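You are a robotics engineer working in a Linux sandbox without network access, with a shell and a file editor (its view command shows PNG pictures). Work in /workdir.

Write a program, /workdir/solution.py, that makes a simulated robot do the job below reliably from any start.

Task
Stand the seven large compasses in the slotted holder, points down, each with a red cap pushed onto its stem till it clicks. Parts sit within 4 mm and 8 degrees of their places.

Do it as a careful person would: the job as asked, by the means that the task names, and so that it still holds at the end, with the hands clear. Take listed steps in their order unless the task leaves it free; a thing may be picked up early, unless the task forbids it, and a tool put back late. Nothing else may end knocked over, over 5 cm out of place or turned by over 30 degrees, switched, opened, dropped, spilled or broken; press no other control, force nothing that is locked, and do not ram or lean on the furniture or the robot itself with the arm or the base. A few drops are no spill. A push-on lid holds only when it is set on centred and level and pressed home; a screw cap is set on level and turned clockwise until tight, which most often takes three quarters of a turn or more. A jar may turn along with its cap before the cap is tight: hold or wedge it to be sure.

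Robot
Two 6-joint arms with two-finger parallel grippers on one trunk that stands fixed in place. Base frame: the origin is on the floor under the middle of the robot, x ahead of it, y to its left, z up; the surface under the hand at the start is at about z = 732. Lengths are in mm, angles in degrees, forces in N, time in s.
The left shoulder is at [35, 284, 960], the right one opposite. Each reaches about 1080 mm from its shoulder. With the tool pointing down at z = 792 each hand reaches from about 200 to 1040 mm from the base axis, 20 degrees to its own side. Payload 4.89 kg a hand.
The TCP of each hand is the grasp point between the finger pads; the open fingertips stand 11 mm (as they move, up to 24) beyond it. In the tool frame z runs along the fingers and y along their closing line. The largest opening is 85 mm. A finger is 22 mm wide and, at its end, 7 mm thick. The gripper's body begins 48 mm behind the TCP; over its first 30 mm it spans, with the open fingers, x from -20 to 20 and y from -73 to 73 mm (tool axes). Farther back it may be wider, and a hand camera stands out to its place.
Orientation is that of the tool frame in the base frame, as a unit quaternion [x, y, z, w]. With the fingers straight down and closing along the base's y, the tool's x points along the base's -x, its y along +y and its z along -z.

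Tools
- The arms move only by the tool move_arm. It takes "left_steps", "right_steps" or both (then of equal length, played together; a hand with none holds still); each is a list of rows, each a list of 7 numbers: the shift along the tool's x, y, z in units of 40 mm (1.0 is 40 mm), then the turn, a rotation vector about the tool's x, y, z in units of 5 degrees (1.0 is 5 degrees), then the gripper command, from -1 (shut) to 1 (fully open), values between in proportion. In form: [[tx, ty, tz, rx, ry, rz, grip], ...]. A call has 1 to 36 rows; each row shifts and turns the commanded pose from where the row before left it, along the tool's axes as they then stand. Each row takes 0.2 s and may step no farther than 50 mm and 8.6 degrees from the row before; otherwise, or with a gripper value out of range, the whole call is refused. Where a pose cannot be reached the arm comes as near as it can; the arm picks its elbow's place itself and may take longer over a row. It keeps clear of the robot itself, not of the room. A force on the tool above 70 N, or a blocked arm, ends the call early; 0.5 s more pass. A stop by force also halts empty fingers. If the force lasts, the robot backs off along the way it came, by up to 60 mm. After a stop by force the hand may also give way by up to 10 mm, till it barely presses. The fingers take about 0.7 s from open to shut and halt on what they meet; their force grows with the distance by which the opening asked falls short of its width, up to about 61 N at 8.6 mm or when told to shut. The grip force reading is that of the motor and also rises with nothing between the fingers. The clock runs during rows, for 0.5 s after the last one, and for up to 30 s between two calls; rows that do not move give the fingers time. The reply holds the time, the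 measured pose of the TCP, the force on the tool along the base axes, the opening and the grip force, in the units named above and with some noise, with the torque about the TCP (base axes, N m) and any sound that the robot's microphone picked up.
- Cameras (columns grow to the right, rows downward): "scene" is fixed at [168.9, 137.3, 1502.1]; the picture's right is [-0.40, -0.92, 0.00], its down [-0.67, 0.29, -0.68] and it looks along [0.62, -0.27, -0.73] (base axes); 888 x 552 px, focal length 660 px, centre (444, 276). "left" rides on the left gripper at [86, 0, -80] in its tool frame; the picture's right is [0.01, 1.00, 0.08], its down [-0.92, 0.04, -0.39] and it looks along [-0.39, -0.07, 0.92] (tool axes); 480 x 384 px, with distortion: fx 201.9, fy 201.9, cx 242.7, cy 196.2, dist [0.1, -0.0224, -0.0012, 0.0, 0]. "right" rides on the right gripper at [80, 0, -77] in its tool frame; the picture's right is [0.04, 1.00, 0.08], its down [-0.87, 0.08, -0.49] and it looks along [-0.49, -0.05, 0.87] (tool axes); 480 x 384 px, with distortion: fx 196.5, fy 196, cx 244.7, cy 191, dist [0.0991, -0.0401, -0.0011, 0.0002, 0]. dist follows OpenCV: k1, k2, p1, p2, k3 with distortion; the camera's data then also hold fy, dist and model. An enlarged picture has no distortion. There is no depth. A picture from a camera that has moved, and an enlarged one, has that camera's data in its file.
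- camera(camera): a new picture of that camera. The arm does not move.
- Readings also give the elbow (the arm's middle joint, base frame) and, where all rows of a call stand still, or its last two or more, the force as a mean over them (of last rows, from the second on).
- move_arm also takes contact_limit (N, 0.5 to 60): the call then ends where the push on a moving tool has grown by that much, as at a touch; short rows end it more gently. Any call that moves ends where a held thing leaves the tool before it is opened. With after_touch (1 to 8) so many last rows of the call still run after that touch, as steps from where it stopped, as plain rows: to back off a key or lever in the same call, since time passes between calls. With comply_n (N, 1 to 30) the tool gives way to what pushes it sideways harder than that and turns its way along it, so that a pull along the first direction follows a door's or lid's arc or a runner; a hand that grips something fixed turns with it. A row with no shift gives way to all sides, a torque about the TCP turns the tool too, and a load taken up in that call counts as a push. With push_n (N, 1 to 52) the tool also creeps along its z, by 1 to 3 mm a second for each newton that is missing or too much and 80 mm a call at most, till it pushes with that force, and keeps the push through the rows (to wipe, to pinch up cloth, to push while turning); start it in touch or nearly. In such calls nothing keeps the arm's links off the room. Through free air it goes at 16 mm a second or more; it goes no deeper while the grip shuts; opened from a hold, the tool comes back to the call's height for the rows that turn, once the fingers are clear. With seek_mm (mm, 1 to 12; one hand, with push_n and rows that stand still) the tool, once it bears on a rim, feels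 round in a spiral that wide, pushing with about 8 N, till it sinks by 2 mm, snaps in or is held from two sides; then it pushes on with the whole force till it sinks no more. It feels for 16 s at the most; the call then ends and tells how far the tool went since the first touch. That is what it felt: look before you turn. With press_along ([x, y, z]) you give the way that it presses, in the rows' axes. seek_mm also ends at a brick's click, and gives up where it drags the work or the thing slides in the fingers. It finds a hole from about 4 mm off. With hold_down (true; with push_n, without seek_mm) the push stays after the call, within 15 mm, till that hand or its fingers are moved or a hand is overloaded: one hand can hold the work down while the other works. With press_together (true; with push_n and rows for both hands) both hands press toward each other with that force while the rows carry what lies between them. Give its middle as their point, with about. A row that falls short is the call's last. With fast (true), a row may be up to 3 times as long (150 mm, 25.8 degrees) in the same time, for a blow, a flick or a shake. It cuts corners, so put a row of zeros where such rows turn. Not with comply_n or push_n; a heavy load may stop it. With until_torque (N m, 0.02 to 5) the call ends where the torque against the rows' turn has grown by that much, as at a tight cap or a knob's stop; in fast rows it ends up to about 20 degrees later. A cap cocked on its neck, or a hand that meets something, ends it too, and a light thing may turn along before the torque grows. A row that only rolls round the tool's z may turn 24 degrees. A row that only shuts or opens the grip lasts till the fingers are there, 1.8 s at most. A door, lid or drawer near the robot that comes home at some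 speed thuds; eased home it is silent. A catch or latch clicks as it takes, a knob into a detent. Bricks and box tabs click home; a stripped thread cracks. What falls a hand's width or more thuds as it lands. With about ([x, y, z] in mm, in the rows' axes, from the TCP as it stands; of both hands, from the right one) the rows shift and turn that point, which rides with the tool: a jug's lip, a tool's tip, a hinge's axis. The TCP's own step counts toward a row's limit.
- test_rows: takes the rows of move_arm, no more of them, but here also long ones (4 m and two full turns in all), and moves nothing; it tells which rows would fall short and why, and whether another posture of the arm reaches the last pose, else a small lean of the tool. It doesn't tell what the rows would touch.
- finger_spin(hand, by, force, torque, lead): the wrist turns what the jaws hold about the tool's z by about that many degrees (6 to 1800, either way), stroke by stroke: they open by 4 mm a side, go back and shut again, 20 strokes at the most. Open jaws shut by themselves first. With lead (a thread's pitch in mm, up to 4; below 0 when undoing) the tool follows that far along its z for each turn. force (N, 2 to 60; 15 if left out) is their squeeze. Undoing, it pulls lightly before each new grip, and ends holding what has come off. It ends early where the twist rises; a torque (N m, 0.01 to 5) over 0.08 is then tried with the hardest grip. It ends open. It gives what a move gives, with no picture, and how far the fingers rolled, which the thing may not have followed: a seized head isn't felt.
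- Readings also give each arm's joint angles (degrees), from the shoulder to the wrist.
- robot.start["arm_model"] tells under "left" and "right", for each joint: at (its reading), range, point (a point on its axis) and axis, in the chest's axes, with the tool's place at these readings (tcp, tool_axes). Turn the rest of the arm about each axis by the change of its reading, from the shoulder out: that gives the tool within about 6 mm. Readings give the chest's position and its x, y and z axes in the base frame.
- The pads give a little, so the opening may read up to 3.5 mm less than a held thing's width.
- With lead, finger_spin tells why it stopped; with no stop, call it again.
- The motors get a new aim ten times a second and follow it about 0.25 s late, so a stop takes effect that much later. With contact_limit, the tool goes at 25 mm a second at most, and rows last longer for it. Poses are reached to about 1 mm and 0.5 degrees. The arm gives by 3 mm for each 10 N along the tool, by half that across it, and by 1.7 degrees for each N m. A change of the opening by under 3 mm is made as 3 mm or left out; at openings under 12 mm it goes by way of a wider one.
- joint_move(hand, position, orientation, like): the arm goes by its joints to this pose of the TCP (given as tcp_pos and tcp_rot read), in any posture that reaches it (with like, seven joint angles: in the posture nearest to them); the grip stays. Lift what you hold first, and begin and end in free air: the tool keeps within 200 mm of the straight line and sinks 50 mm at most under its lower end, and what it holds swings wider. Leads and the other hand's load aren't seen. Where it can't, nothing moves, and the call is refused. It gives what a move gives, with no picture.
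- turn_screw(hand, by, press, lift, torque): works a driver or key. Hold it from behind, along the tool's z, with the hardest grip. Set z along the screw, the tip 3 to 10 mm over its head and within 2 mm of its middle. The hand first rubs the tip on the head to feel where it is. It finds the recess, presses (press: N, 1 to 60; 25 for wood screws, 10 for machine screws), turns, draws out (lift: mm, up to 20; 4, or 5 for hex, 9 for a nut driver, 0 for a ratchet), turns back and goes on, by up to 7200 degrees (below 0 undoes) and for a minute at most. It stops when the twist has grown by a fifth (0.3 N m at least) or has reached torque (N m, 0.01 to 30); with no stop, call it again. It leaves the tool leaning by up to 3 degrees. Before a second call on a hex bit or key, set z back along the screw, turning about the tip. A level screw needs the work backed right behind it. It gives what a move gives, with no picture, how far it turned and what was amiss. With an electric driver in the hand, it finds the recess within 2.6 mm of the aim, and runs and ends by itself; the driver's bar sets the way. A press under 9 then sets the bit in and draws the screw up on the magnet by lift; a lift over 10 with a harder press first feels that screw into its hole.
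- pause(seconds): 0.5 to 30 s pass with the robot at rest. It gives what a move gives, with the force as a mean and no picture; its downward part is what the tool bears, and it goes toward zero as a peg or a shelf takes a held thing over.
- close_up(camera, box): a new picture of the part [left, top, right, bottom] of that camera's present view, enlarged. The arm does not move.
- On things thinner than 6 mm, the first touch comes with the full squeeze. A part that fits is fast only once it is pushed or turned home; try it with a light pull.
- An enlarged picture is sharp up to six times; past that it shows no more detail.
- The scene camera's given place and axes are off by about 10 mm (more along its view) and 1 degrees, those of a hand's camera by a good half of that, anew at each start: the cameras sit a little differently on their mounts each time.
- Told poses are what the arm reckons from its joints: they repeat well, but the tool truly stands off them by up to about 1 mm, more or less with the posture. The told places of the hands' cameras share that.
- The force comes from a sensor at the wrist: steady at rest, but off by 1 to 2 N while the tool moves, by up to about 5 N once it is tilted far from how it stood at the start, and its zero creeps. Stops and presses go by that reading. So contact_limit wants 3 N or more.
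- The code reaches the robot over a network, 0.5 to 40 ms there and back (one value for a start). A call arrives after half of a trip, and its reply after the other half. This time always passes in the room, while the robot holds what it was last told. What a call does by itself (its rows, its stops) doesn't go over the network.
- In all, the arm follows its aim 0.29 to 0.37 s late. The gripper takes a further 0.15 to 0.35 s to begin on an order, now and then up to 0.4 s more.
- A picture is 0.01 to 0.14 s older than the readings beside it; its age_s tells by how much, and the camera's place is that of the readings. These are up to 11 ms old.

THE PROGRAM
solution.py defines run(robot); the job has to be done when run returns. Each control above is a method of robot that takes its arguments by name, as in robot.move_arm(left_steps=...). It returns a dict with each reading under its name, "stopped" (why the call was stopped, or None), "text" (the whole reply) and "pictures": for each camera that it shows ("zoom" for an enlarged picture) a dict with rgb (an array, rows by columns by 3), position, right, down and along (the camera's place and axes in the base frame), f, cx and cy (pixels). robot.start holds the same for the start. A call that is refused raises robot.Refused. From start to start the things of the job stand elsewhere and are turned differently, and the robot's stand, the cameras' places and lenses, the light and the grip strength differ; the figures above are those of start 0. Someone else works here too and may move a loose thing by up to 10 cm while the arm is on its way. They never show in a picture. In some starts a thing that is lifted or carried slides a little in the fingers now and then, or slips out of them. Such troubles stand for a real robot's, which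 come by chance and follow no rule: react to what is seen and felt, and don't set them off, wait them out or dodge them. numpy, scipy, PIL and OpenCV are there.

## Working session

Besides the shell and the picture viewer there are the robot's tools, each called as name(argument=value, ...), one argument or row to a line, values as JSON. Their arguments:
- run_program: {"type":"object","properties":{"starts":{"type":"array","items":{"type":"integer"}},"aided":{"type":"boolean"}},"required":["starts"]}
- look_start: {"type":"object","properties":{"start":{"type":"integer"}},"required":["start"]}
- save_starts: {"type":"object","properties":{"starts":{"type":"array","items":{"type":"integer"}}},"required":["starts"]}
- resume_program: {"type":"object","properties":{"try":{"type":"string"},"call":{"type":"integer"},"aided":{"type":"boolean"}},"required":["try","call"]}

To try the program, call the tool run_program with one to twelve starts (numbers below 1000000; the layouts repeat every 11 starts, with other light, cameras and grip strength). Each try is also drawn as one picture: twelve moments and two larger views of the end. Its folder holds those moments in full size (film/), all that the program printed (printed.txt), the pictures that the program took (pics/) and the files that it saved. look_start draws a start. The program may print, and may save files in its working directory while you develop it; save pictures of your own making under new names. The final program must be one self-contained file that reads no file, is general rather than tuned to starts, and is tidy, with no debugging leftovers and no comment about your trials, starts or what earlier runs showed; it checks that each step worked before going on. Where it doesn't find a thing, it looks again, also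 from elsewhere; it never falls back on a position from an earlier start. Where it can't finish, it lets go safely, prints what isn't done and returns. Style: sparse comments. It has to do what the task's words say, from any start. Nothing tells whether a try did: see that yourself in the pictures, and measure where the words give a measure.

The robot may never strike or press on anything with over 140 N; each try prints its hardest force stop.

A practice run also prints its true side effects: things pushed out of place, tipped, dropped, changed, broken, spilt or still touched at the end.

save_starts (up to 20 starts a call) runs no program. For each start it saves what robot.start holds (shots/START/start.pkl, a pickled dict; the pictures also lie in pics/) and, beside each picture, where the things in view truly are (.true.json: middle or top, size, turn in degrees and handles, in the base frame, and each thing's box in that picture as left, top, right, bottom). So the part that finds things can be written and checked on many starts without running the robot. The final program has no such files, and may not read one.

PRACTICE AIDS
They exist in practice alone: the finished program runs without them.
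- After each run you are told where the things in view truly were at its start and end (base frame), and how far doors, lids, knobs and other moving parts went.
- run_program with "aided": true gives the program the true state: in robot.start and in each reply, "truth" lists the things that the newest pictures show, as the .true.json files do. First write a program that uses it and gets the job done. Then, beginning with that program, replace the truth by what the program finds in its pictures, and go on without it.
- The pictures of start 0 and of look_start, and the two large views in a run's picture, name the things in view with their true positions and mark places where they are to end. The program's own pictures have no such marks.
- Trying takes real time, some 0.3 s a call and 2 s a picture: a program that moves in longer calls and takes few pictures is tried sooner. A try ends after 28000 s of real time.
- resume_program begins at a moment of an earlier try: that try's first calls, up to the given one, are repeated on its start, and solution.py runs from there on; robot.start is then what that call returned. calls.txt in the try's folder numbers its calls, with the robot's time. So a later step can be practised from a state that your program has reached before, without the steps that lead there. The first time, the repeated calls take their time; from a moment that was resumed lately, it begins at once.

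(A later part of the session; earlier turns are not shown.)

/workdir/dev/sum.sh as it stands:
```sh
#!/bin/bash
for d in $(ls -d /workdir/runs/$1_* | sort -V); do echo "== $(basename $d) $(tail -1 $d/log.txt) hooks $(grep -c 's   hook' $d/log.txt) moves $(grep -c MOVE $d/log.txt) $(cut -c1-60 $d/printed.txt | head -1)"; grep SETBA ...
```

run_program(
  starts=[11,12,13,14,15,16],
)

```text
start 11: the program ran to its end; ended at 917 s after 562 calls; force stops 0; side effects: none; picture: runs/024_start11/film.png
truly, at the start (base frame, mm): large compass middle [988.0, -44.0, 750.0], turned 174.0 degrees; large compass middle [948.0, -63.0, 750.0], turned -7.0 degrees; large compass middle [888.0, -60.0, 750.0], turned -171.0 degrees; large compass middle [851.0, -52.0, 750.0], turned 178.0 degrees; large compass middle [818.0, -48.0, 750.0], turned -11.0 degrees; large compass middle [773.0, -36.0, 750.0], turned 173.0 degrees; large compass middle [726.0, -48.0, 750.0], turned 177.0 degrees; red cap middle [659.0, -26.0, 736.0], turned 152.0 degrees; red cap middle [776.0, -215.0, 736.0], turned 75.0 degrees; red cap middle [449.0, -103.0, 736.0], turned -83.0 degrees; red cap middle [575.0, -223.0, 736.0], turned 111.0 degrees; red cap middle [755.0, -254.0, 742.0], turned -48.0 degrees; red cap middle [513.0, -122.0, 742.0], turned 51.0 degrees; red cap middle [431.0, -282.0, 736.0], turned 93.0 degrees; leaflet middle [752.0, -470.0, 855.0], turned -174.0 degrees; peg board middle [579.0, -106.0, 737.0], turned 167.0 degrees
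truly, at the end (base frame, mm): large compass middle [818.0, -279.0, 822.0], turned -179.0 degrees; large compass middle [684.0, -283.0, 822.0], turned 1.0 degrees; large compass middle [729.0, -282.0, 822.0], turned -177.0 degrees; large compass middle [594.0, -285.0, 822.0], turned -179.0 degrees; large compass middle [640.0, -282.0, 822.0], turned 2.0 degrees; large compass middle [774.0, -282.0, 822.0], turned 179.0 degrees; large compass middle [863.0, -279.0, 822.0], turned -179.0 degrees; red cap middle [640.0, -282.0, 893.0], turned 79.0 degrees; red cap middle [594.0, -285.0, 893.0], turned 68.0 degrees; red cap middle [729.0, -282.0, 893.0], turned 79.0 degrees; red cap middle [818.0, -279.0, 893.0], turned 92.0 degrees; red cap middle [774.0, -282.0, 893.0], turned 103.0 degrees; red cap middle [863.0, -279.0, 893.0], turned 112.0 degrees; red cap middle [684.0, -283.0, 893.0], turned 72.0 degrees; pencil leg middle [590.0, -285.0, 795.0], turned to 0.0 degrees (shut 0.0, open 60.0); pencil leg middle [644.0, -282.0, 795.0], turned to -0.0 degrees (shut 0.0, open 60.0)
truly, parts that move: pencil leg turns from 0 (shut) to 60 (open) degrees: -0 at the start, -0 to -0 on the way, 0 at the end; pencil leg turns from 0 (shut) to 60 (open) degrees: -0 at the start, -0 to -0 on the way, -0 at the end; pencil leg turns from 0 (shut) to 60 (open) degrees: 0 at the start, 0 to 0 on the way, 0 at the end; pencil leg turns from 0 (shut) to 60 (open) degrees: -0 at the start, -0 to -0 on the way, -0 at the end; pencil leg turns from 0 (shut) to 60 (open) degrees: 0 at the start, 0 to 0 on the way, 0 at the end; pencil leg turns from 0 (shut) to 60 (open) degrees: 0 at the start, 0 to 0 on the way, 0 at the end; pencil leg turns from 0 (shut) to 60 (open) degrees: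 -0 at the start, -0 to -0 on the way, -0 at the end; pencil leg turns from 0 (shut) to 60 (open) degrees: 0 at the start, 0 to 0 on the way, 0 at the end
Done: seven compasses stand in the holder, each with its cap clicked on.

start 12: the program ran to its end; ended at 1090 s after 697 calls; force stops 0; side effects: none; picture: runs/024_start12/film.png
truly, at the start (base frame, mm): large compass middle [727.0, 326.0, 740.0], turned -79.0 degrees; large compass middle [740.0, 264.0, 740.0], turned 99.0 degrees; large compass middle [727.0, 225.0, 740.0], turned -85.0 degrees; large compass middle [727.0, 187.0, 740.0], turned -99.0 degrees; large compass middle [728.0, 148.0, 740.0], turned 77.0 degrees; large compass middle [695.0, 100.0, 740.0], turned -86.0 degrees; large compass middle [724.0, 58.0, 740.0], turned -98.0 degrees; red cap middle [664.0, -271.0, 725.0], turned -99.0 degrees; red cap middle [790.0, -314.0, 725.0], turned 111.0 degrees; red cap middle [669.0, -156.0, 725.0], turned -34.0 degrees; red cap middle [828.0, -76.0, 725.0], turned 54.0 degrees; red cap middle [773.0, -242.0, 731.0], turned 44.0 degrees; red cap middle [752.0, -17.0, 725.0], turned -117.0 degrees; red cap middle [690.0, -117.0, 731.0], turned 90.0 degrees; pencil leg middle [702.0, 317.0, 740.0], turned to 0.0 degrees (shut 0.0, open 60.0); pencil leg middle [713.0, 265.0, 740.0], turned to 0.0 degrees (shut 0.0, open 60.0)
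truly, at the end (base frame, mm): large compass middle [900.0, -9.0, 811.0], turned -92.0 degrees; large compass middle [904.0, 81.0, 811.0], turned 91.0 degrees; large compass middle [903.0, 37.0, 811.0], turned -92.0 degrees; large compass middle [895.0, -144.0, 811.0], turned -92.0 degrees; large compass middle [898.0, -98.0, 811.0], turned 88.0 degrees; large compass middle [905.0, 126.0, 811.0], turned -91.0 degrees; large compass middle [899.0, -54.0, 811.0], turned -91.0 degrees; red cap middle [900.0, -9.0, 881.0], turned -156.0 degrees; red cap middle [903.0, 37.0, 881.0], turned -160.0 degrees; red cap middle [899.0, -54.0, 881.0], turned -159.0 degrees; red cap middle [905.0, 126.0, 881.0], turned 163.0 degrees; red cap middle [904.0, 81.0, 881.0], turned -145.0 degrees; red cap middle [898.0, -98.0, 881.0], turned -158.0 degrees; red cap middle [895.0, -144.0, 881.0], turned -122.0 degrees
truly, parts that move: pencil leg turns from 0 (shut) to 60 (open) degrees: 0 at the start, 0 to 0 on the way, 0 at the end; pencil leg turns from 0 (shut) to 60 (open) degrees: 0 at the start, 0 to 0 on the way, 0 at the end; pencil leg turns from 0 (shut) to 60 (open) degrees: 0 at the start, 0 to 0 on the way, 0 at the end; pencil leg turns from 0 (shut) to 60 (open) degrees: 0 at the start, 0 to 0 on the way, 0 at the end; pencil leg turns from 0 (shut) to 60 (open) degrees: 0 at the start, 0 to 0 on the way, 0 at the end; pencil leg turns from 0 (shut) to 60 (open) degrees: 0 at the start, 0 to 0 on the way, 0 at the end; pencil leg turns from 0 (shut) to 60 (open) degrees: 0 at the start, 0 to 0 on the way, 0 at the end; pencil leg turns from 0 (shut) to 60 (open) degrees: 0 at the start, 0 to 0.1 on the way, 0.1 at the end
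Done: seven compasses stand in the holder, each with its cap clicked on.

start 13: the program ran to its end; ended at 1666 s after 1060 calls; force stops 0; side effects: none; picture: runs/024_start13/film.png
truly, at the start (base frame, mm): large compass middle [1015.0, -58.0, 757.0], turned 175.0 degrees; large compass middle [984.0, -39.0, 757.0], turned -17.0 degrees; large compass middle [935.0, -41.0, 757.0], turned 164.0 degrees; large compass middle [899.0, -28.0, 757.0], turned 167.0 degrees; large compass middle [867.0, -9.0, 757.0], turned -20.0 degrees; large compass middle [827.0, 4.0, 757.0], turned 163.0 degrees; large compass middle [788.0, 17.0, 757.0], turned 161.0 degrees; red cap middle [617.0, -82.0, 741.0], turned -50.0 degrees; red cap middle [510.0, -251.0, 741.0], turned -8.0 degrees; red cap middle [710.0, -142.0, 741.0], turned -104.0 degrees; red cap middle [523.0, -20.0, 741.0], turned -27.0 degrees; red cap middle [699.0, -122.0, 741.0], turned 131.0 degrees; red cap middle [590.0, -132.0, 741.0], turned 97.0 degrees; red cap middle [650.0, -119.0, 741.0], turned -58.0 degrees; peg board middle [641.0, 38.0, 742.0], turned 21.0 degrees; leaflet middle [865.0, -353.0, 876.0], turned -180.0 degrees
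truly, at the end (base frame, mm): large compass middle [753.0, -193.0, 827.0], turned -173.0 degrees; large compass middle [889.0, -177.0, 827.0], turned 15.0 degrees; large compass middle [799.0, -188.0, 827.0], turned -174.0 degrees; large compass middle [843.0, -183.0, 827.0], turned -174.0 degrees; large compass middle [709.0, -197.0, 827.0], turned 10.0 degrees; large compass middle [665.0, -202.0, 827.0], turned -174.0 degrees; large compass middle [621.0, -206.0, 827.0], turned -166.0 degrees; red cap middle [665.0, -202.0, 897.0], turned 79.0 degrees; red cap middle [1066.0, -227.0, 741.0], turned -175.0 degrees; red cap middle [843.0, -183.0, 897.0], turned -116.0 degrees; red cap middle [753.0, -193.0, 897.0], turned 77.0 degrees; red cap middle [621.0, -206.0, 897.0], turned 133.0 degrees; red cap middle [709.0, -197.0, 897.0], turned 92.0 degrees; red cap middle [799.0, -188.0, 897.0], turned 101.0 degrees; pencil leg middle [617.0, -207.0, 800.0], turned to 0.0 degrees (shut 0.0, open 60.0); pencil leg middle [661.0, -203.0, 800.0], turned to 0.0 degrees (shut 0.0, open 60.0)
truly, parts that move: pencil leg turns from 0 (shut) to 60 (open) degrees: -0 at the start, -0 to -0 on the way, 0 at the end; pencil leg turns from 0 (shut) to 60 (open) degrees: -0 at the start, -0 to -0 on the way, -0 at the end; pencil leg turns from 0 (shut) to 60 (open) degrees: -0 at the start, -0 to -0 on the way, 0 at the end; pencil leg turns from 0 (shut) to 60 (open) degrees: -0 at the start, -0 to -0 on the way, -0 at the end; pencil leg turns from 0 (shut) to 60 (open) degrees: 0 at the start, 0 to 0 on the way, 0 at the end; pencil leg turns from 0 (shut) to 60 (open) degrees: 0 at the start, 0 to 0 on the way, 0 at the end; pencil leg turns from 0 (shut) to 60 (open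) degrees: 0 at the start, 0 to 0 on the way, 0 at the end; pencil leg turns from 0 (shut) to 60 (open) degrees: -0 at the start, -0 to -0 on the way, -0 at the end
Not done: 0 slots are empty and 1 caps are not clicked on (no cap is found that can be taken).

start 14: the program ran to its end; ended at 1368 s after 857 calls; force stops 0; side effects: none; picture: runs/024_start14/film.png
truly, at the start (base frame, mm): large compass middle [1068.0, -266.0, 759.0], turned 162.0 degrees; large compass middle [1014.0, -238.0, 758.0], turned -5.0 degrees; large compass middle [974.0, -253.0, 759.0], turned 172.0 degrees; large compass middle [936.0, -248.0, 759.0], turned 164.0 degrees; large compass middle [887.0, -227.0, 759.0], turned -7.0 degrees; large compass middle [836.0, -214.0, 758.0], turned 172.0 degrees; large compass middle [793.0, -217.0, 759.0], turned 168.0 degrees; red cap middle [698.0, -248.0, 744.0], turned 145.0 degrees; red cap middle [541.0, -365.0, 744.0], turned -179.0 degrees; red cap middle [617.0, -300.0, 750.0], turned -177.0 degrees; red cap middle [699.0, -144.0, 744.0], turned 105.0 degrees; red cap middle [866.0, -385.0, 744.0], turned 112.0 degrees; red cap middle [633.0, -125.0, 744.0], turned 43.0 degrees; red cap middle [560.0, -246.0, 750.0], turned 30.0 degrees; peg board middle [563.0, -273.0, 745.0], turned 172.0 degrees
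truly, at the end (base frame, mm): large compass middle [877.0, -427.0, 830.0], turned -178.0 degrees; large compass middle [832.0, -428.0, 830.0], turned 2.0 degrees; large compass middle [696.0, -430.0, 830.0], turned -179.0 degrees; large compass middle [741.0, -431.0, 830.0], turned -179.0 degrees; large compass middle [785.0, -427.0, 830.0], turned 1.0 degrees; large compass middle [651.0, -432.0, 830.0], turned -180.0 degrees; large compass middle [606.0, -433.0, 830.0], turned -178.0 degrees; red cap middle [741.0, -431.0, 900.0], turned 79.0 degrees; red cap middle [832.0, -428.0, 900.0], turned 147.0 degrees; red cap middle [785.0, -427.0, 900.0], turned 47.0 degrees; red cap middle [651.0, -432.0, 900.0], turned 68.0 degrees; red cap middle [877.0, -427.0, 900.0], turned -122.0 degrees; red cap middle [696.0, -430.0, 900.0], turned 79.0 degrees; red cap middle [606.0, -433.0, 900.0], turned 118.0 degrees; peg board middle [563.0, -273.0, 745.0], turned 172.0 degrees; pencil leg middle [647.0, -432.0, 803.0], turned to 0.0 degrees (shut 0.0, open 60.0)
truly, parts that move: pencil leg turns from 0 (shut) to 60 (open) degrees: 0 at the start, 0 to 0.2 on the way, 0 at the end; pencil leg turns from 0 (shut) to 60 (open) degrees: -0 at the start, -0 to -0 on the way, 0 at the end; pencil leg turns from 0 (shut) to 60 (open) degrees: 0 at the start, 0 to 0 on the way, 0 at the end; pencil leg turns from 0 (shut) to 60 (open) degrees: -0 at the start, -0 to -0 on the way, -0 at the end; pencil leg turns from 0 (shut) to 60 (open) degrees: 0 at the start, 0 to 0 on the way, 0 at the end; pencil leg turns from 0 (shut) to 60 (open) degrees: 0 at the start, 0 to 0 on the way, 0 at the end; pencil leg turns from 0 (shut) to 60 (open) degrees: 0 at the start, 0 to 0 on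 the way, -0 at the end; pencil leg turns from 0 (shut) to 60 (open) degrees: 0 at the start, 0 to 0 on the way, 0 at the end
Done: seven compasses stand in the holder, each with its cap clicked on.

start 15: the program ran to its end; ended at 364 s after 259 calls; force stops 0; side effects: none; picture: runs/024_start15/film.png
truly, at the start (base frame, mm): large compass middle [1023.0, -137.0, 756.0], turned -178.0 degrees; large compass middle [987.0, -117.0, 759.0], turned -2.0 degrees; large compass middle [951.0, -124.0, 759.0], turned 171.0 degrees; large compass middle [901.0, -115.0, 759.0], turned 179.0 degrees; large compass middle [851.0, -123.0, 759.0], turned 5.0 degrees; large compass middle [815.0, -114.0, 759.0], turned 180.0 degrees; large compass middle [768.0, -91.0, 759.0], turned -178.0 degrees; red cap middle [675.0, -36.0, 743.0], turned -171.0 degrees; red cap middle [613.0, -58.0, 743.0], turned 50.0 degrees; red cap middle [694.0, -91.0, 743.0], turned 1.0 degrees; red cap middle [527.0, -51.0, 743.0], turned 50.0 degrees; red cap middle [629.0, -257.0, 747.0], turned 122.0 degrees; red cap middle [530.0, -95.0, 743.0], turned 114.0 degrees; red cap middle [523.0, -344.0, 743.0], turned 127.0 degrees; peg board middle [513.0, -153.0, 744.0], turned -178.0 degrees; leaflet middle [770.0, -456.0, 863.0], turned 179.0 degrees
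truly, at the end (base frame, mm): large compass middle [1023.0, -137.0, 756.0], turned -178.0 degrees; large compass middle [733.0, -291.0, 829.0], turned -1.0 degrees; large compass middle [599.0, -292.0, 829.0], turned 179.0 degrees; large compass middle [642.0, -291.0, 829.0], turned -180.0 degrees; large compass middle [851.0, -123.0, 759.0], turned 5.0 degrees; large compass middle [815.0, -114.0, 759.0], turned 180.0 degrees; large compass middle [768.0, -91.0, 759.0], turned -178.0 degrees; red cap middle [675.0, -36.0, 743.0], turned -171.0 degrees; red cap middle [613.0, -58.0, 743.0], turned 50.0 degrees; red cap middle [694.0, -91.0, 743.0], turned 1.0 degrees; red cap middle [527.0, -51.0, 743.0], turned 50.0 degrees; red cap middle [629.0, -257.0, 747.0], turned 122.0 degrees; red cap middle [530.0, -95.0, 743.0], turned 114.0 degrees; red cap middle [523.0, -344.0, 743.0], turned 127.0 degrees; pencil leg middle [852.0, -95.0, 759.0], turned to 0.0 degrees (shut 0.0, open 60.0); pencil leg middle [810.0, -87.0, 759.0], turned to 0.0 degrees (shut 0.0, open 60.0)
truly, parts that move: pencil leg turns from 0 (shut) to 60 (open) degrees: 0 at the start, 0 to 0 on the way, 0 at the end; pencil leg turns from 0 (shut) to 60 (open) degrees: 0 at the start, 0 to 0 on the way, 0 at the end; pencil leg turns from 0 (shut) to 60 (open) degrees: 0 at the start, 0 to 0 on the way, 0 at the end; pencil leg turns from 0 (shut) to 60 (open) degrees: 0 at the start, 0 to 0 on the way, 0 at the end; pencil leg turns from 0 (shut) to 60 (open) degrees: -0 at the start, -0 to -0 on the way, -0 at the end; pencil leg turns from 0 (shut) to 60 (open) degrees: 0 at the start, 0 to 0 on the way, 0 at the end; pencil leg turns from 0 (shut) to 60 (open) degrees: -0 at the start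, -0 to -0 on the way, -0 at the end; pencil leg turns from 0 (shut) to 60 (open) degrees: 0 at the start, 0 to 0 on the way, 0 at the end
Not done: 4 slots are empty and 7 caps are not clicked on (the arm fell short).

start 16: the program ran to its end; ended at 1578 s after 939 calls; force stops 0; side effects: none; picture: runs/024_start16/film.png
truly, at the start (base frame, mm): large compass middle [1061.0, -200.0, 750.0], turned -176.0 degrees; large compass middle [1026.0, -202.0, 750.0], turned -6.0 degrees; large compass middle [981.0, -199.0, 750.0], turned 176.0 degrees; large compass middle [937.0, -202.0, 750.0], turned -176.0 degrees; large compass middle [900.0, -205.0, 750.0], turned -6.0 degrees; large compass middle [850.0, -188.0, 750.0], turned 176.0 degrees; large compass middle [807.0, -184.0, 750.0], turned 174.0 degrees; red cap middle [534.0, -180.0, 741.0], turned -180.0 degrees; red cap middle [529.0, -295.0, 735.0], turned -21.0 degrees; red cap middle [516.0, -234.0, 741.0], turned 126.0 degrees; red cap middle [515.0, -345.0, 735.0], turned -99.0 degrees; red cap middle [412.0, -154.0, 735.0], turned 49.0 degrees; red cap middle [435.0, -264.0, 735.0], turned 131.0 degrees; red cap middle [718.0, -265.0, 735.0], turned -97.0 degrees; leaflet middle [610.0, -542.0, 868.0], turned -173.0 degrees; peg board middle [574.0, -202.0, 736.0], turned -168.0 degrees
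truly, at the end (base frame, mm): large compass middle [784.0, -348.0, 821.0], turned -180.0 degrees; large compass middle [830.0, -349.0, 821.0], turned 0.0 degrees; large compass middle [695.0, -350.0, 821.0], turned -178.0 degrees; large compass middle [740.0, -348.0, 821.0], turned -177.0 degrees; large compass middle [875.0, -348.0, 821.0], turned 3.0 degrees; large compass middle [604.0, -351.0, 821.0], turned -179.0 degrees; large compass middle [650.0, -350.0, 821.0], turned -176.0 degrees; red cap middle [650.0, -350.0, 891.0], turned 43.0 degrees; red cap middle [875.0, -348.0, 891.0], turned 71.0 degrees; red cap middle [604.0, -351.0, 891.0], turned -176.0 degrees; red cap middle [784.0, -348.0, 891.0], turned 68.0 degrees; red cap middle [695.0, -350.0, 891.0], turned 78.0 degrees; red cap middle [740.0, -348.0, 891.0], turned 79.0 degrees; red cap middle [830.0, -349.0, 891.0], turned 153.0 degrees; pencil leg middle [645.0, -351.0, 794.0], turned to 0.4 degrees (shut 0.0, open 60.0); pencil leg middle [691.0, -350.0, 794.0], turned to 0.1 degrees (shut 0.0, open 60.0)
truly, parts that move: pencil leg turns from 0 (shut) to 60 (open) degrees: 0 at the start, 0 to 0.4 on the way, 0.4 at the end; pencil leg turns from 0 (shut) to 60 (open) degrees: 0 at the start, 0 to 0 on the way, 0 at the end; pencil leg turns from 0 (shut) to 60 (open) degrees: -0 at the start, -0 to -0 on the way, 0 at the end; pencil leg turns from 0 (shut) to 60 (open) degrees: 0 at the start, 0 to 0 on the way, 0 at the end; pencil leg turns from 0 (shut) to 60 (open) degrees: 0 at the start, 0 to 0 on the way, 0 at the end; pencil leg turns from 0 (shut) to 60 (open) degrees: -0 at the start, -0 to -0 on the way, -0 at the end; pencil leg turns from 0 (shut) to 60 (open) degrees: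 -0 at the start, -0 to -0 on the way, -0 at the end; pencil leg turns from 0 (shut) to 60 (open) degrees: 0 at the start, 0 to 0 on the way, 0 at the end
Done: seven compasses stand in the holder, each with its cap clicked on.
```

```bash
cd /workdir; dev/sum.sh 024
```

```text
== 024_start11 c562 917s real 769 hooks 8 moves 1 Done: seven compasses stand in the holder, each with its cap
== 024_start12 c697 1090s real 914 hooks 7 moves 1 Done: seven compasses stand in the holder, each with its cap
c203 340s  the place can't be reached with this hold [w bring]
== 024_start13 c1060 1665s real 1334 hooks 7 moves 7 Not done: 0 slots are empty and 1 caps are not clicked on (n
c260 452s  the compass in the fingers does not show clearly [glance find_held]
c590 1004s  the thing left the fingers [press checked]
c768 1298s  no cap is found that can be taken [w fit_one]
c823 1376s  no cap is found that can be taken [w fit_one]
c874 1442s  no cap is found that can be taken [w fit_one]
c928 1510s  no cap is found that can be taken [w fit_one]
== 024_start14 c857 1368s real 1177 hooks 18 moves 2 Done: seven compasses stand in the holder, each with its cap
c478 695s  the cap does not go onto its stem [w cap_on]
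== 024_start15 c259 364s real 296 hooks 0 moves 1 Not done: 4 slots are empty and 7 caps are not clicked on (t
c146 241s  the fingers missed the compass [fit_one take]
c161 260s  the arm fell short [vantage reach]
c175 275s  the arm fell short [vantage reach]
c189 290s  the arm fell short [vantage reach]
c203 305s  the arm fell short [vantage reach]
c217 319s  the arm fell short [vantage reach]
== 024_start16 c939 1577s real 1297 hooks 7 moves 10 Done: seven compasses stand in the holder, each with its cap
c364 620s  the compass in the fingers does not show clearly [glance find_held]
c703 1184s  no clear way [take travel]
```

```bash
cd /workdir && wc -l src/*.py && cat src/a_base.py src/d_arm.py
```

```text
  183 src/a_base.py
  310 src/b_view.py
  254 src/c1_fit.py
  149 src/c2_room.py
  145 src/d_arm.py
  299 src/e_plan.py
  671 src/f_job.py
 2011 total
"""Stand seven compasses in the slotted holder and push a red cap onto each stem."""
import copy
import dataclasses
import functools
import itertools

import cv2
import numpy as np
from scipy import ndimage
from scipy.optimize import least_squares
from scipy.spatial.distance import cdist
from scipy.spatial.transform import Rotation

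EX, EY, UP = np.eye(3)
COUNT = 7
OPEN = 85.0
TABLE_GUESS = 732.0
WORK_X, WORK_Y = (230, 1230), (-660, 660)
LEVEL = {"red": 5.0, "blue": 20.0}
AREA = {"red": (50, 330), "blue": (250, 1150)}
PITCH, HOLDER_HEIGHT = 45.0, 106.5
STEM_RADIUS, HEAD_LENGTH, COMPASS_LENGTH = 2.25, 61.0, 155.0
CAP_RADIUS, CAP_LENGTH = 4.5, 21.0
LEAFLET_WIDTH, LEAFLET_LEAN = 390.0, 30.0
BOARD_HEIGHT, PEG_HEIGHT, LITTER_HEIGHT, UNSEEN_HEIGHT = 6.0, 11.0, 28.0, 300.0
# Where a hand's camera goes for an overview, on its own side: place, point looked at, turn of the picture.
TOUR = (((500, 200, 460), (680, 100), 0), ((750, 150, 450), (850, 50), 0), ((820, 300, 430), (750, 50), -100),
        ((380, 20, 430), (750, 100), 20))
HOOK_TILT, HOOK_FORCE, HOOK_REACH = 14.0, 9.0, 15.0
PRESS_FORCE = 54.0
PATIENCE = 4
TRAVEL_GAP = 18.0
JOINT_REACH = np.array([15, 14, 9, 5, 4.5, 2.5])  # mm that the hand moves for a degree of each joint


# ---------------------------------------------------------------- geometry

def norm(v):
    return np.linalg.norm(v, axis=-1)


def unit(v):
    v = np.asarray(v, float)
    return v / np.maximum(norm(v), 1e-12)[..., None]


def flat(v):
    return np.asarray(v, float) * [1, 1, 0]


def heading(degrees, rise=0.0):
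    a, e = np.radians([degrees, rise])
    return np.array([np.cos(a) * np.cos(e), np.sin(a) * np.cos(e), np.sin(e)])


def angle(a, b):
    return np.degrees(np.arccos(np.clip(np.sum(unit(a) * unit(b), -1), -1, 1)))


def pose(R=np.eye(3), p=(0, 0, 0)):
    T = np.eye(4)
    T[:3, :3], T[:3, 3] = R, p
    return T


def frame(p, z, x):
    """The pose at p with that z axis and its x axis as near to x as it can be."""
    z = unit(z)
    x = unit(x - z * (z @ x))
    return pose(np.column_stack([x, np.cross(z, x), z]), p)


def inv(T):
    return pose(T[:3, :3].T, -T[:3, :3].T @ T[:3, 3])


def apply(T, points):
    return np.asarray(points, float) @ T[:3, :3].T + T[:3, 3]


def turn(axis, degrees):
    return pose(cv2.Rodrigues(np.radians(degrees) * np.asarray(axis, float))[0])


def twist(v):
    """The pose of a shift v[:3] (mm) and a rotation vector v[3:6] (degrees)."""
    return pose(cv2.Rodrigues(np.radians(np.asarray(v[3:6], float)))[0], v[:3])


def untwist(T):
    return np.r_[T[:3, 3], Rotation.from_matrix(T[:3, :3]).as_rotvec(degrees=True)]


def moved(T, shift):
    return pose(T[:3, :3], T[:3, 3] + shift)


def straight(A, B, mm, degrees):
    """Poses on the straight way from A (left out) to B."""
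    v = untwist(inv(A) @ B)
    n = max(1, int(np.ceil(max(norm(v[:3]) / mm, norm(v[3:]) / degrees))))
    return [A @ twist(v * (i + 1) / n) for i in range(n)]


def through(poses, mm, degrees):
    return [T for A, B in zip(poses, poses[1:]) for T in straight(A, B, mm, degrees)]


# ---------------------------------------------------------------- kinematics

class Chain:
    """Closed-form kinematics of one arm; the left one is the right one's mirror image."""

    def __init__(self, model, chest):
        p, axes = np.array(model["point"]), np.array(model["axis"])
        self.base = p[0] + chest
        self.mirror = np.array([1, np.sign(axes[0][2]), 1])
        self.shoulder = norm(p[1] - p[0])
        self.upper = norm(np.cross(p[3] - p[1], axes[1]))
        self.fore = norm(np.cross(p[4] - p[3], axes[1]))
        self.side = abs((p[5] - p[0]) @ axes[1])
        self.link = abs((p[6] - p[5]) @ axes[5])
        self.tool = abs((model["tcp"] - p[5]) @ axes[6])
        self.limits = np.delete(np.array(model["range"]), 2, 0) + [6, -6]
        self.limits[2, 0] = 14
        self.limits[4] = 15, 161

    def _parts(self, q):
        q = np.radians(q)
        r = np.array([np.cos(q[0]), np.sin(q[0]), 0])
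        n = np.array([-r[1], r[0], 0])
        elbow = self.upper * (UP * np.cos(q[1]) + r * np.sin(q[1]))
        wrist = elbow + self.fore * (UP * np.cos(q[1] + q[2]) + r * np.sin(q[1] + q[2]))
        phi = q[1] + q[2] - q[3]
        w = r * np.cos(phi) - UP * np.sin(phi)
        t = -UP * np.cos(phi) - r * np.sin(phi)
        z = t * np.sin(q[4]) + n * np.cos(q[4])
        y = n * np.sin(q[4]) - t * np.cos(q[4])
        return n, elbow, wrist, w, y * np.sin(q[5]) - w * np.cos(q[5]), z

    def forward(self, q):
        n, _, wrist, w, x, z = self._parts(q)
        p = wrist + self.side * n + self.link * w + self.tool * z
        return frame(self.base + p * self.mirror, z * self.mirror, x * self.mirror)

    def solve(self, T):
        """Joint angles for the tool pose T with elbow and wrist bent as at the start, or None."""
        x, z = T[:3, 0] * self.mirror, T[:3, 2] * self.mirror
        centre = (T[:3, 3] - self.base) * self.mirror - self.tool * z
        reach = np.hypot(centre[0], centre[1])
        if reach < 2 * self.side:
            return None
        pan = np.arctan2(centre[1], centre[0]) - np.arcsin(self.side / reach)
        r = np.array([np.cos(pan), np.sin(pan), 0])
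        n = np.array([-r[1], r[0], 0])
        bend = np.arccos(min(1.0, max(-1.0, n @ z)))
        phi = np.arctan2(-z @ r, -z[2])
        w = r * np.cos(phi) - UP * np.sin(phi)
        wrist = centre - self.link * w
        a, b = wrist @ r, wrist[2]
        cosine = (a * a + b * b - self.upper ** 2 - self.fore ** 2) / (2 * self.upper * self.fore)
        if abs(cosine) >= 1:
            return None
        elbow = np.arccos(cosine)
        lift = np.arctan2(a, b) - np.arctan2(self.fore * np.sin(elbow), self.upper + self.fore * cosine)
        y = n * np.sin(bend) + (UP * np.cos(phi) + r * np.sin(phi)) * np.cos(bend)
        q = np.degrees([pan, lift, elbow, lift + elbow - phi, bend, np.arctan2(x @ y, -x @ w)])
        return q if self.slack(q) >= 0 else None

    def slack(self, q):
        return min((q - self.limits[:, 0]).min(), (self.limits[:, 1] - q).min())

    def balls(self, q):
        """Spheres (x, y, z, radius) that cover the arm up to the gripper."""
        n, elbow, wrist, w, _, z = self._parts(q)
        second = wrist + self.side * n
        centre = second + self.link * w
        links = [(self.shoulder * n, elbow + self.shoulder * n, 62, 9),
                 (elbow + self.shoulder * n, elbow, 64, 3), (elbow + 7 * n, wrist + 7 * n, 48, 11),
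                 (wrist - 15 * n, second, 47, 5), (second - 25 * w, centre, 47, 4),
                 (centre - 25 * z, centre + 90 * z, 45, 4)]
        return np.vstack([np.c_[self.base + np.linspace(a, b, k) * self.mirror, np.full(k, radius)]
                          for a, b, radius, k in links])


# ---------------------------------------------------------------- the robot

class Eye(Camera):
    """A camera that takes pictures; arm is the arm it rides on, if any."""

    def __init__(self, robot, name, arm=None):
        super().__init__(name)
        self.robot, self.arm = robot, arm
        self.first = View(self, robot.start["pictures"][name])
        self.bracket = inv(arm.pose) @ self.first.told if arm else None

    def preview(self, tool=None):
        """The view's geometry, now or with the tool at that pose."""
        view = copy.copy(self.first)
        if self.arm:
            view.told = (self.arm.pose if tool is None else tool) @ self.bracket
        return view

    def _view(self, picture):
        view = View(self, picture)
        view.tool = view.told @ inv(self.bracket) if self.arm else None
        return view

    def wide(self):
        return self._view(self.robot.camera(camera=self.name)["pictures"][self.name])

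    def zoom(self, points, margin=4.0):
        """An enlarged picture that holds these points and that many millimetres around them."""
        view = self.preview()
        points = np.reshape(points, (-1, 3))
        uv = view.project(points)
        extent = np.ptp(uv, axis=0) + 2 * margin * view.scale(points).max()
        half = view.size * np.clip((extent / view.size).max(), 1 / 6, 1) / 2
        middle = np.clip((uv.min(0) + uv.max(0)) / 2, half, view.size - half)
        box = [int(round(v)) for v in (*(middle - half), *(middle + half))]
        return self._view(self.robot.close_up(camera=self.name, box=box)["pictures"]["zoom"])


class Arm:
    def __init__(self, robot, name, readings):
        self.robot, self.name, self.readings = robot, name, readings
        self.chain = Chain(robot.start["arm_model"][name], robot.start["chest position"])
        self.eye = Eye(robot, name, self)
        self.opening, self.held, self.exit = OPEN, None, []
        self.home, *self.retreats = (frame([x, out * self.chain.base[1], TABLE_GUESS + z], -UP, -EX)
                                     for x, out, z in ((430, 0.72, 390), (380, 1.6, 420), (600, 0.9, 520), (330, 1.1, 600)))
        self.home_joints = self.chain.solve(self.home)

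    def _read(self, key):
        return np.array(self.readings[f"{self.name}_{key}"], float)

    @property
    def pose(self):
        return pose(Rotation.from_quat(self._read("tcp_rot")).as_matrix(), self._read("tcp_pos"))

    @property
    def joints(self):
        return np.delete(self._read("joint angles"), 2)

    @property
    def width(self):
        return float(self._read("grip_width"))

    @property
    def force(self):
        return self._read("wrist_force")

    @property
    def span(self):
        return round(max(self.width, 0))

    @property
    def load(self):
        return self.held and place_balls(self.held.pose, self.held.kind.balls)

    def balls(self, q=None):
        q = self.joints if q is None else q
        hand = [*hand_balls(self.span)] + ([] if self.load is None else [self.load])
        return np.vstack([self.chain.balls(q), place_balls(self.chain.forward(q), np.vstack(hand))])

    def screens(self, eye, tool=None, opening=None):
        """Tests for what the arm hides from that eye, now or with its tool at that pose."""
        q, tool = (self.joints, self.pose) if tool is None else (self.chain.solve(tool), tool)
        opening = self.span if opening is None else opening
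        balls = np.vstack([self.chain.balls(q), place_balls(tool, hand_balls(opening)[1])]) * [1, 1, 1, 0.92]
        balls = balls[norm(balls[:, :3] - eye) > balls[:, 3] + 12]
        return [functools.partial(balls_hide, balls), Boxes(finger_boxes(tool, opening)).hide]

    def aims(self, place, target):
        """Tool poses, with their joint angles, that put the camera at place with target in its picture; handiest first."""
        z = unit(target - place)
        level, back = frame(place, z, np.cross(UP + 0.01 * EX, z)), inv(self.eye.bracket @ self.eye.mount)
        found, now = [], self.joints
        for roll, (tip, pan) in itertools.product(range(0, 360, 30), ((-14, 0), (-30, 0), (-16, 28), (-16, -28))):
            T = level @ turn(UP, roll) @ turn(EX, tip) @ turn(EY, pan) @ back
            q = self.chain.solve(T)
            if q is not None and T[2, 2] < 0.1:
                found.append((norm(q - now) + abs(pan) + abs(tip) - 3 * min(self.chain.slack(q), 20), T, q))
        return [(T, q) for _, T, q in sorted(found, key=lambda f: f[0])]

    def _play(self, steps, **options):
        grip = 2 * self.opening / OPEN - 1
        rows = [[float(x) for x in (*(v[:3] / 40), *(v[3:] / 5), grip)] for v in steps]
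        reply = self.robot.move_arm(**{f"{self.name}_steps": rows}, **options)
        self.readings.update(reply)
        return reply

    def follow(self, poses, **options):
        for i in range(0, len(poses), 36):
            part = [self.pose] + poses[i:i + 36]
            reply = self._play([untwist(inv(a) @ b) for a, b in zip(part, part[1:])], **options)
            if reply["stopped"]:
                break
        return reply

    def line(self, goal, mm=20.0, degrees=5.0, **options):
        return self.follow(straight(self.pose, goal, mm, degrees) + [goal], **options)

    def sweep(self, way, goal):
        """Follow joint waypoints to the pose goal."""
        poses = [self.pose]
        for a, b in zip(way, way[1:]):
            for q in np.linspace(a, b, int(np.abs((b - a) * JOINT_REACH).sum() / 4) + 2)[1:]:
                T = self.chain.forward(q)
                step = untwist(inv(poses[-1]) @ T)
                if norm(step[:3]) > 28 or norm(step[3:]) > 6.3:
                    poses.append(T)
        return self.follow(poses[1:] + [goal, goal])

    def shift(self, by, mm=20.0, **options):
        return self.line(moved(self.pose, by), mm, **options)

    def steer(self, poses, mm=1.0, degrees=1.5):
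        """Take the commanded pose, which under load lies beyond the measured one, from the first pose through the others."""
        poses = poses[:1] + through(poses, mm, degrees) + poses[-1:]
        return self._play([untwist(inv(a) @ b) for a, b in zip(poses, poses[1:])])

    def nudge(self, by):
        return self.steer([self.pose, moved(self.pose, by)], 20)

    def jaws(self, opening):
        self.opening = opening
        return self._play(np.zeros((2, 6)))
```

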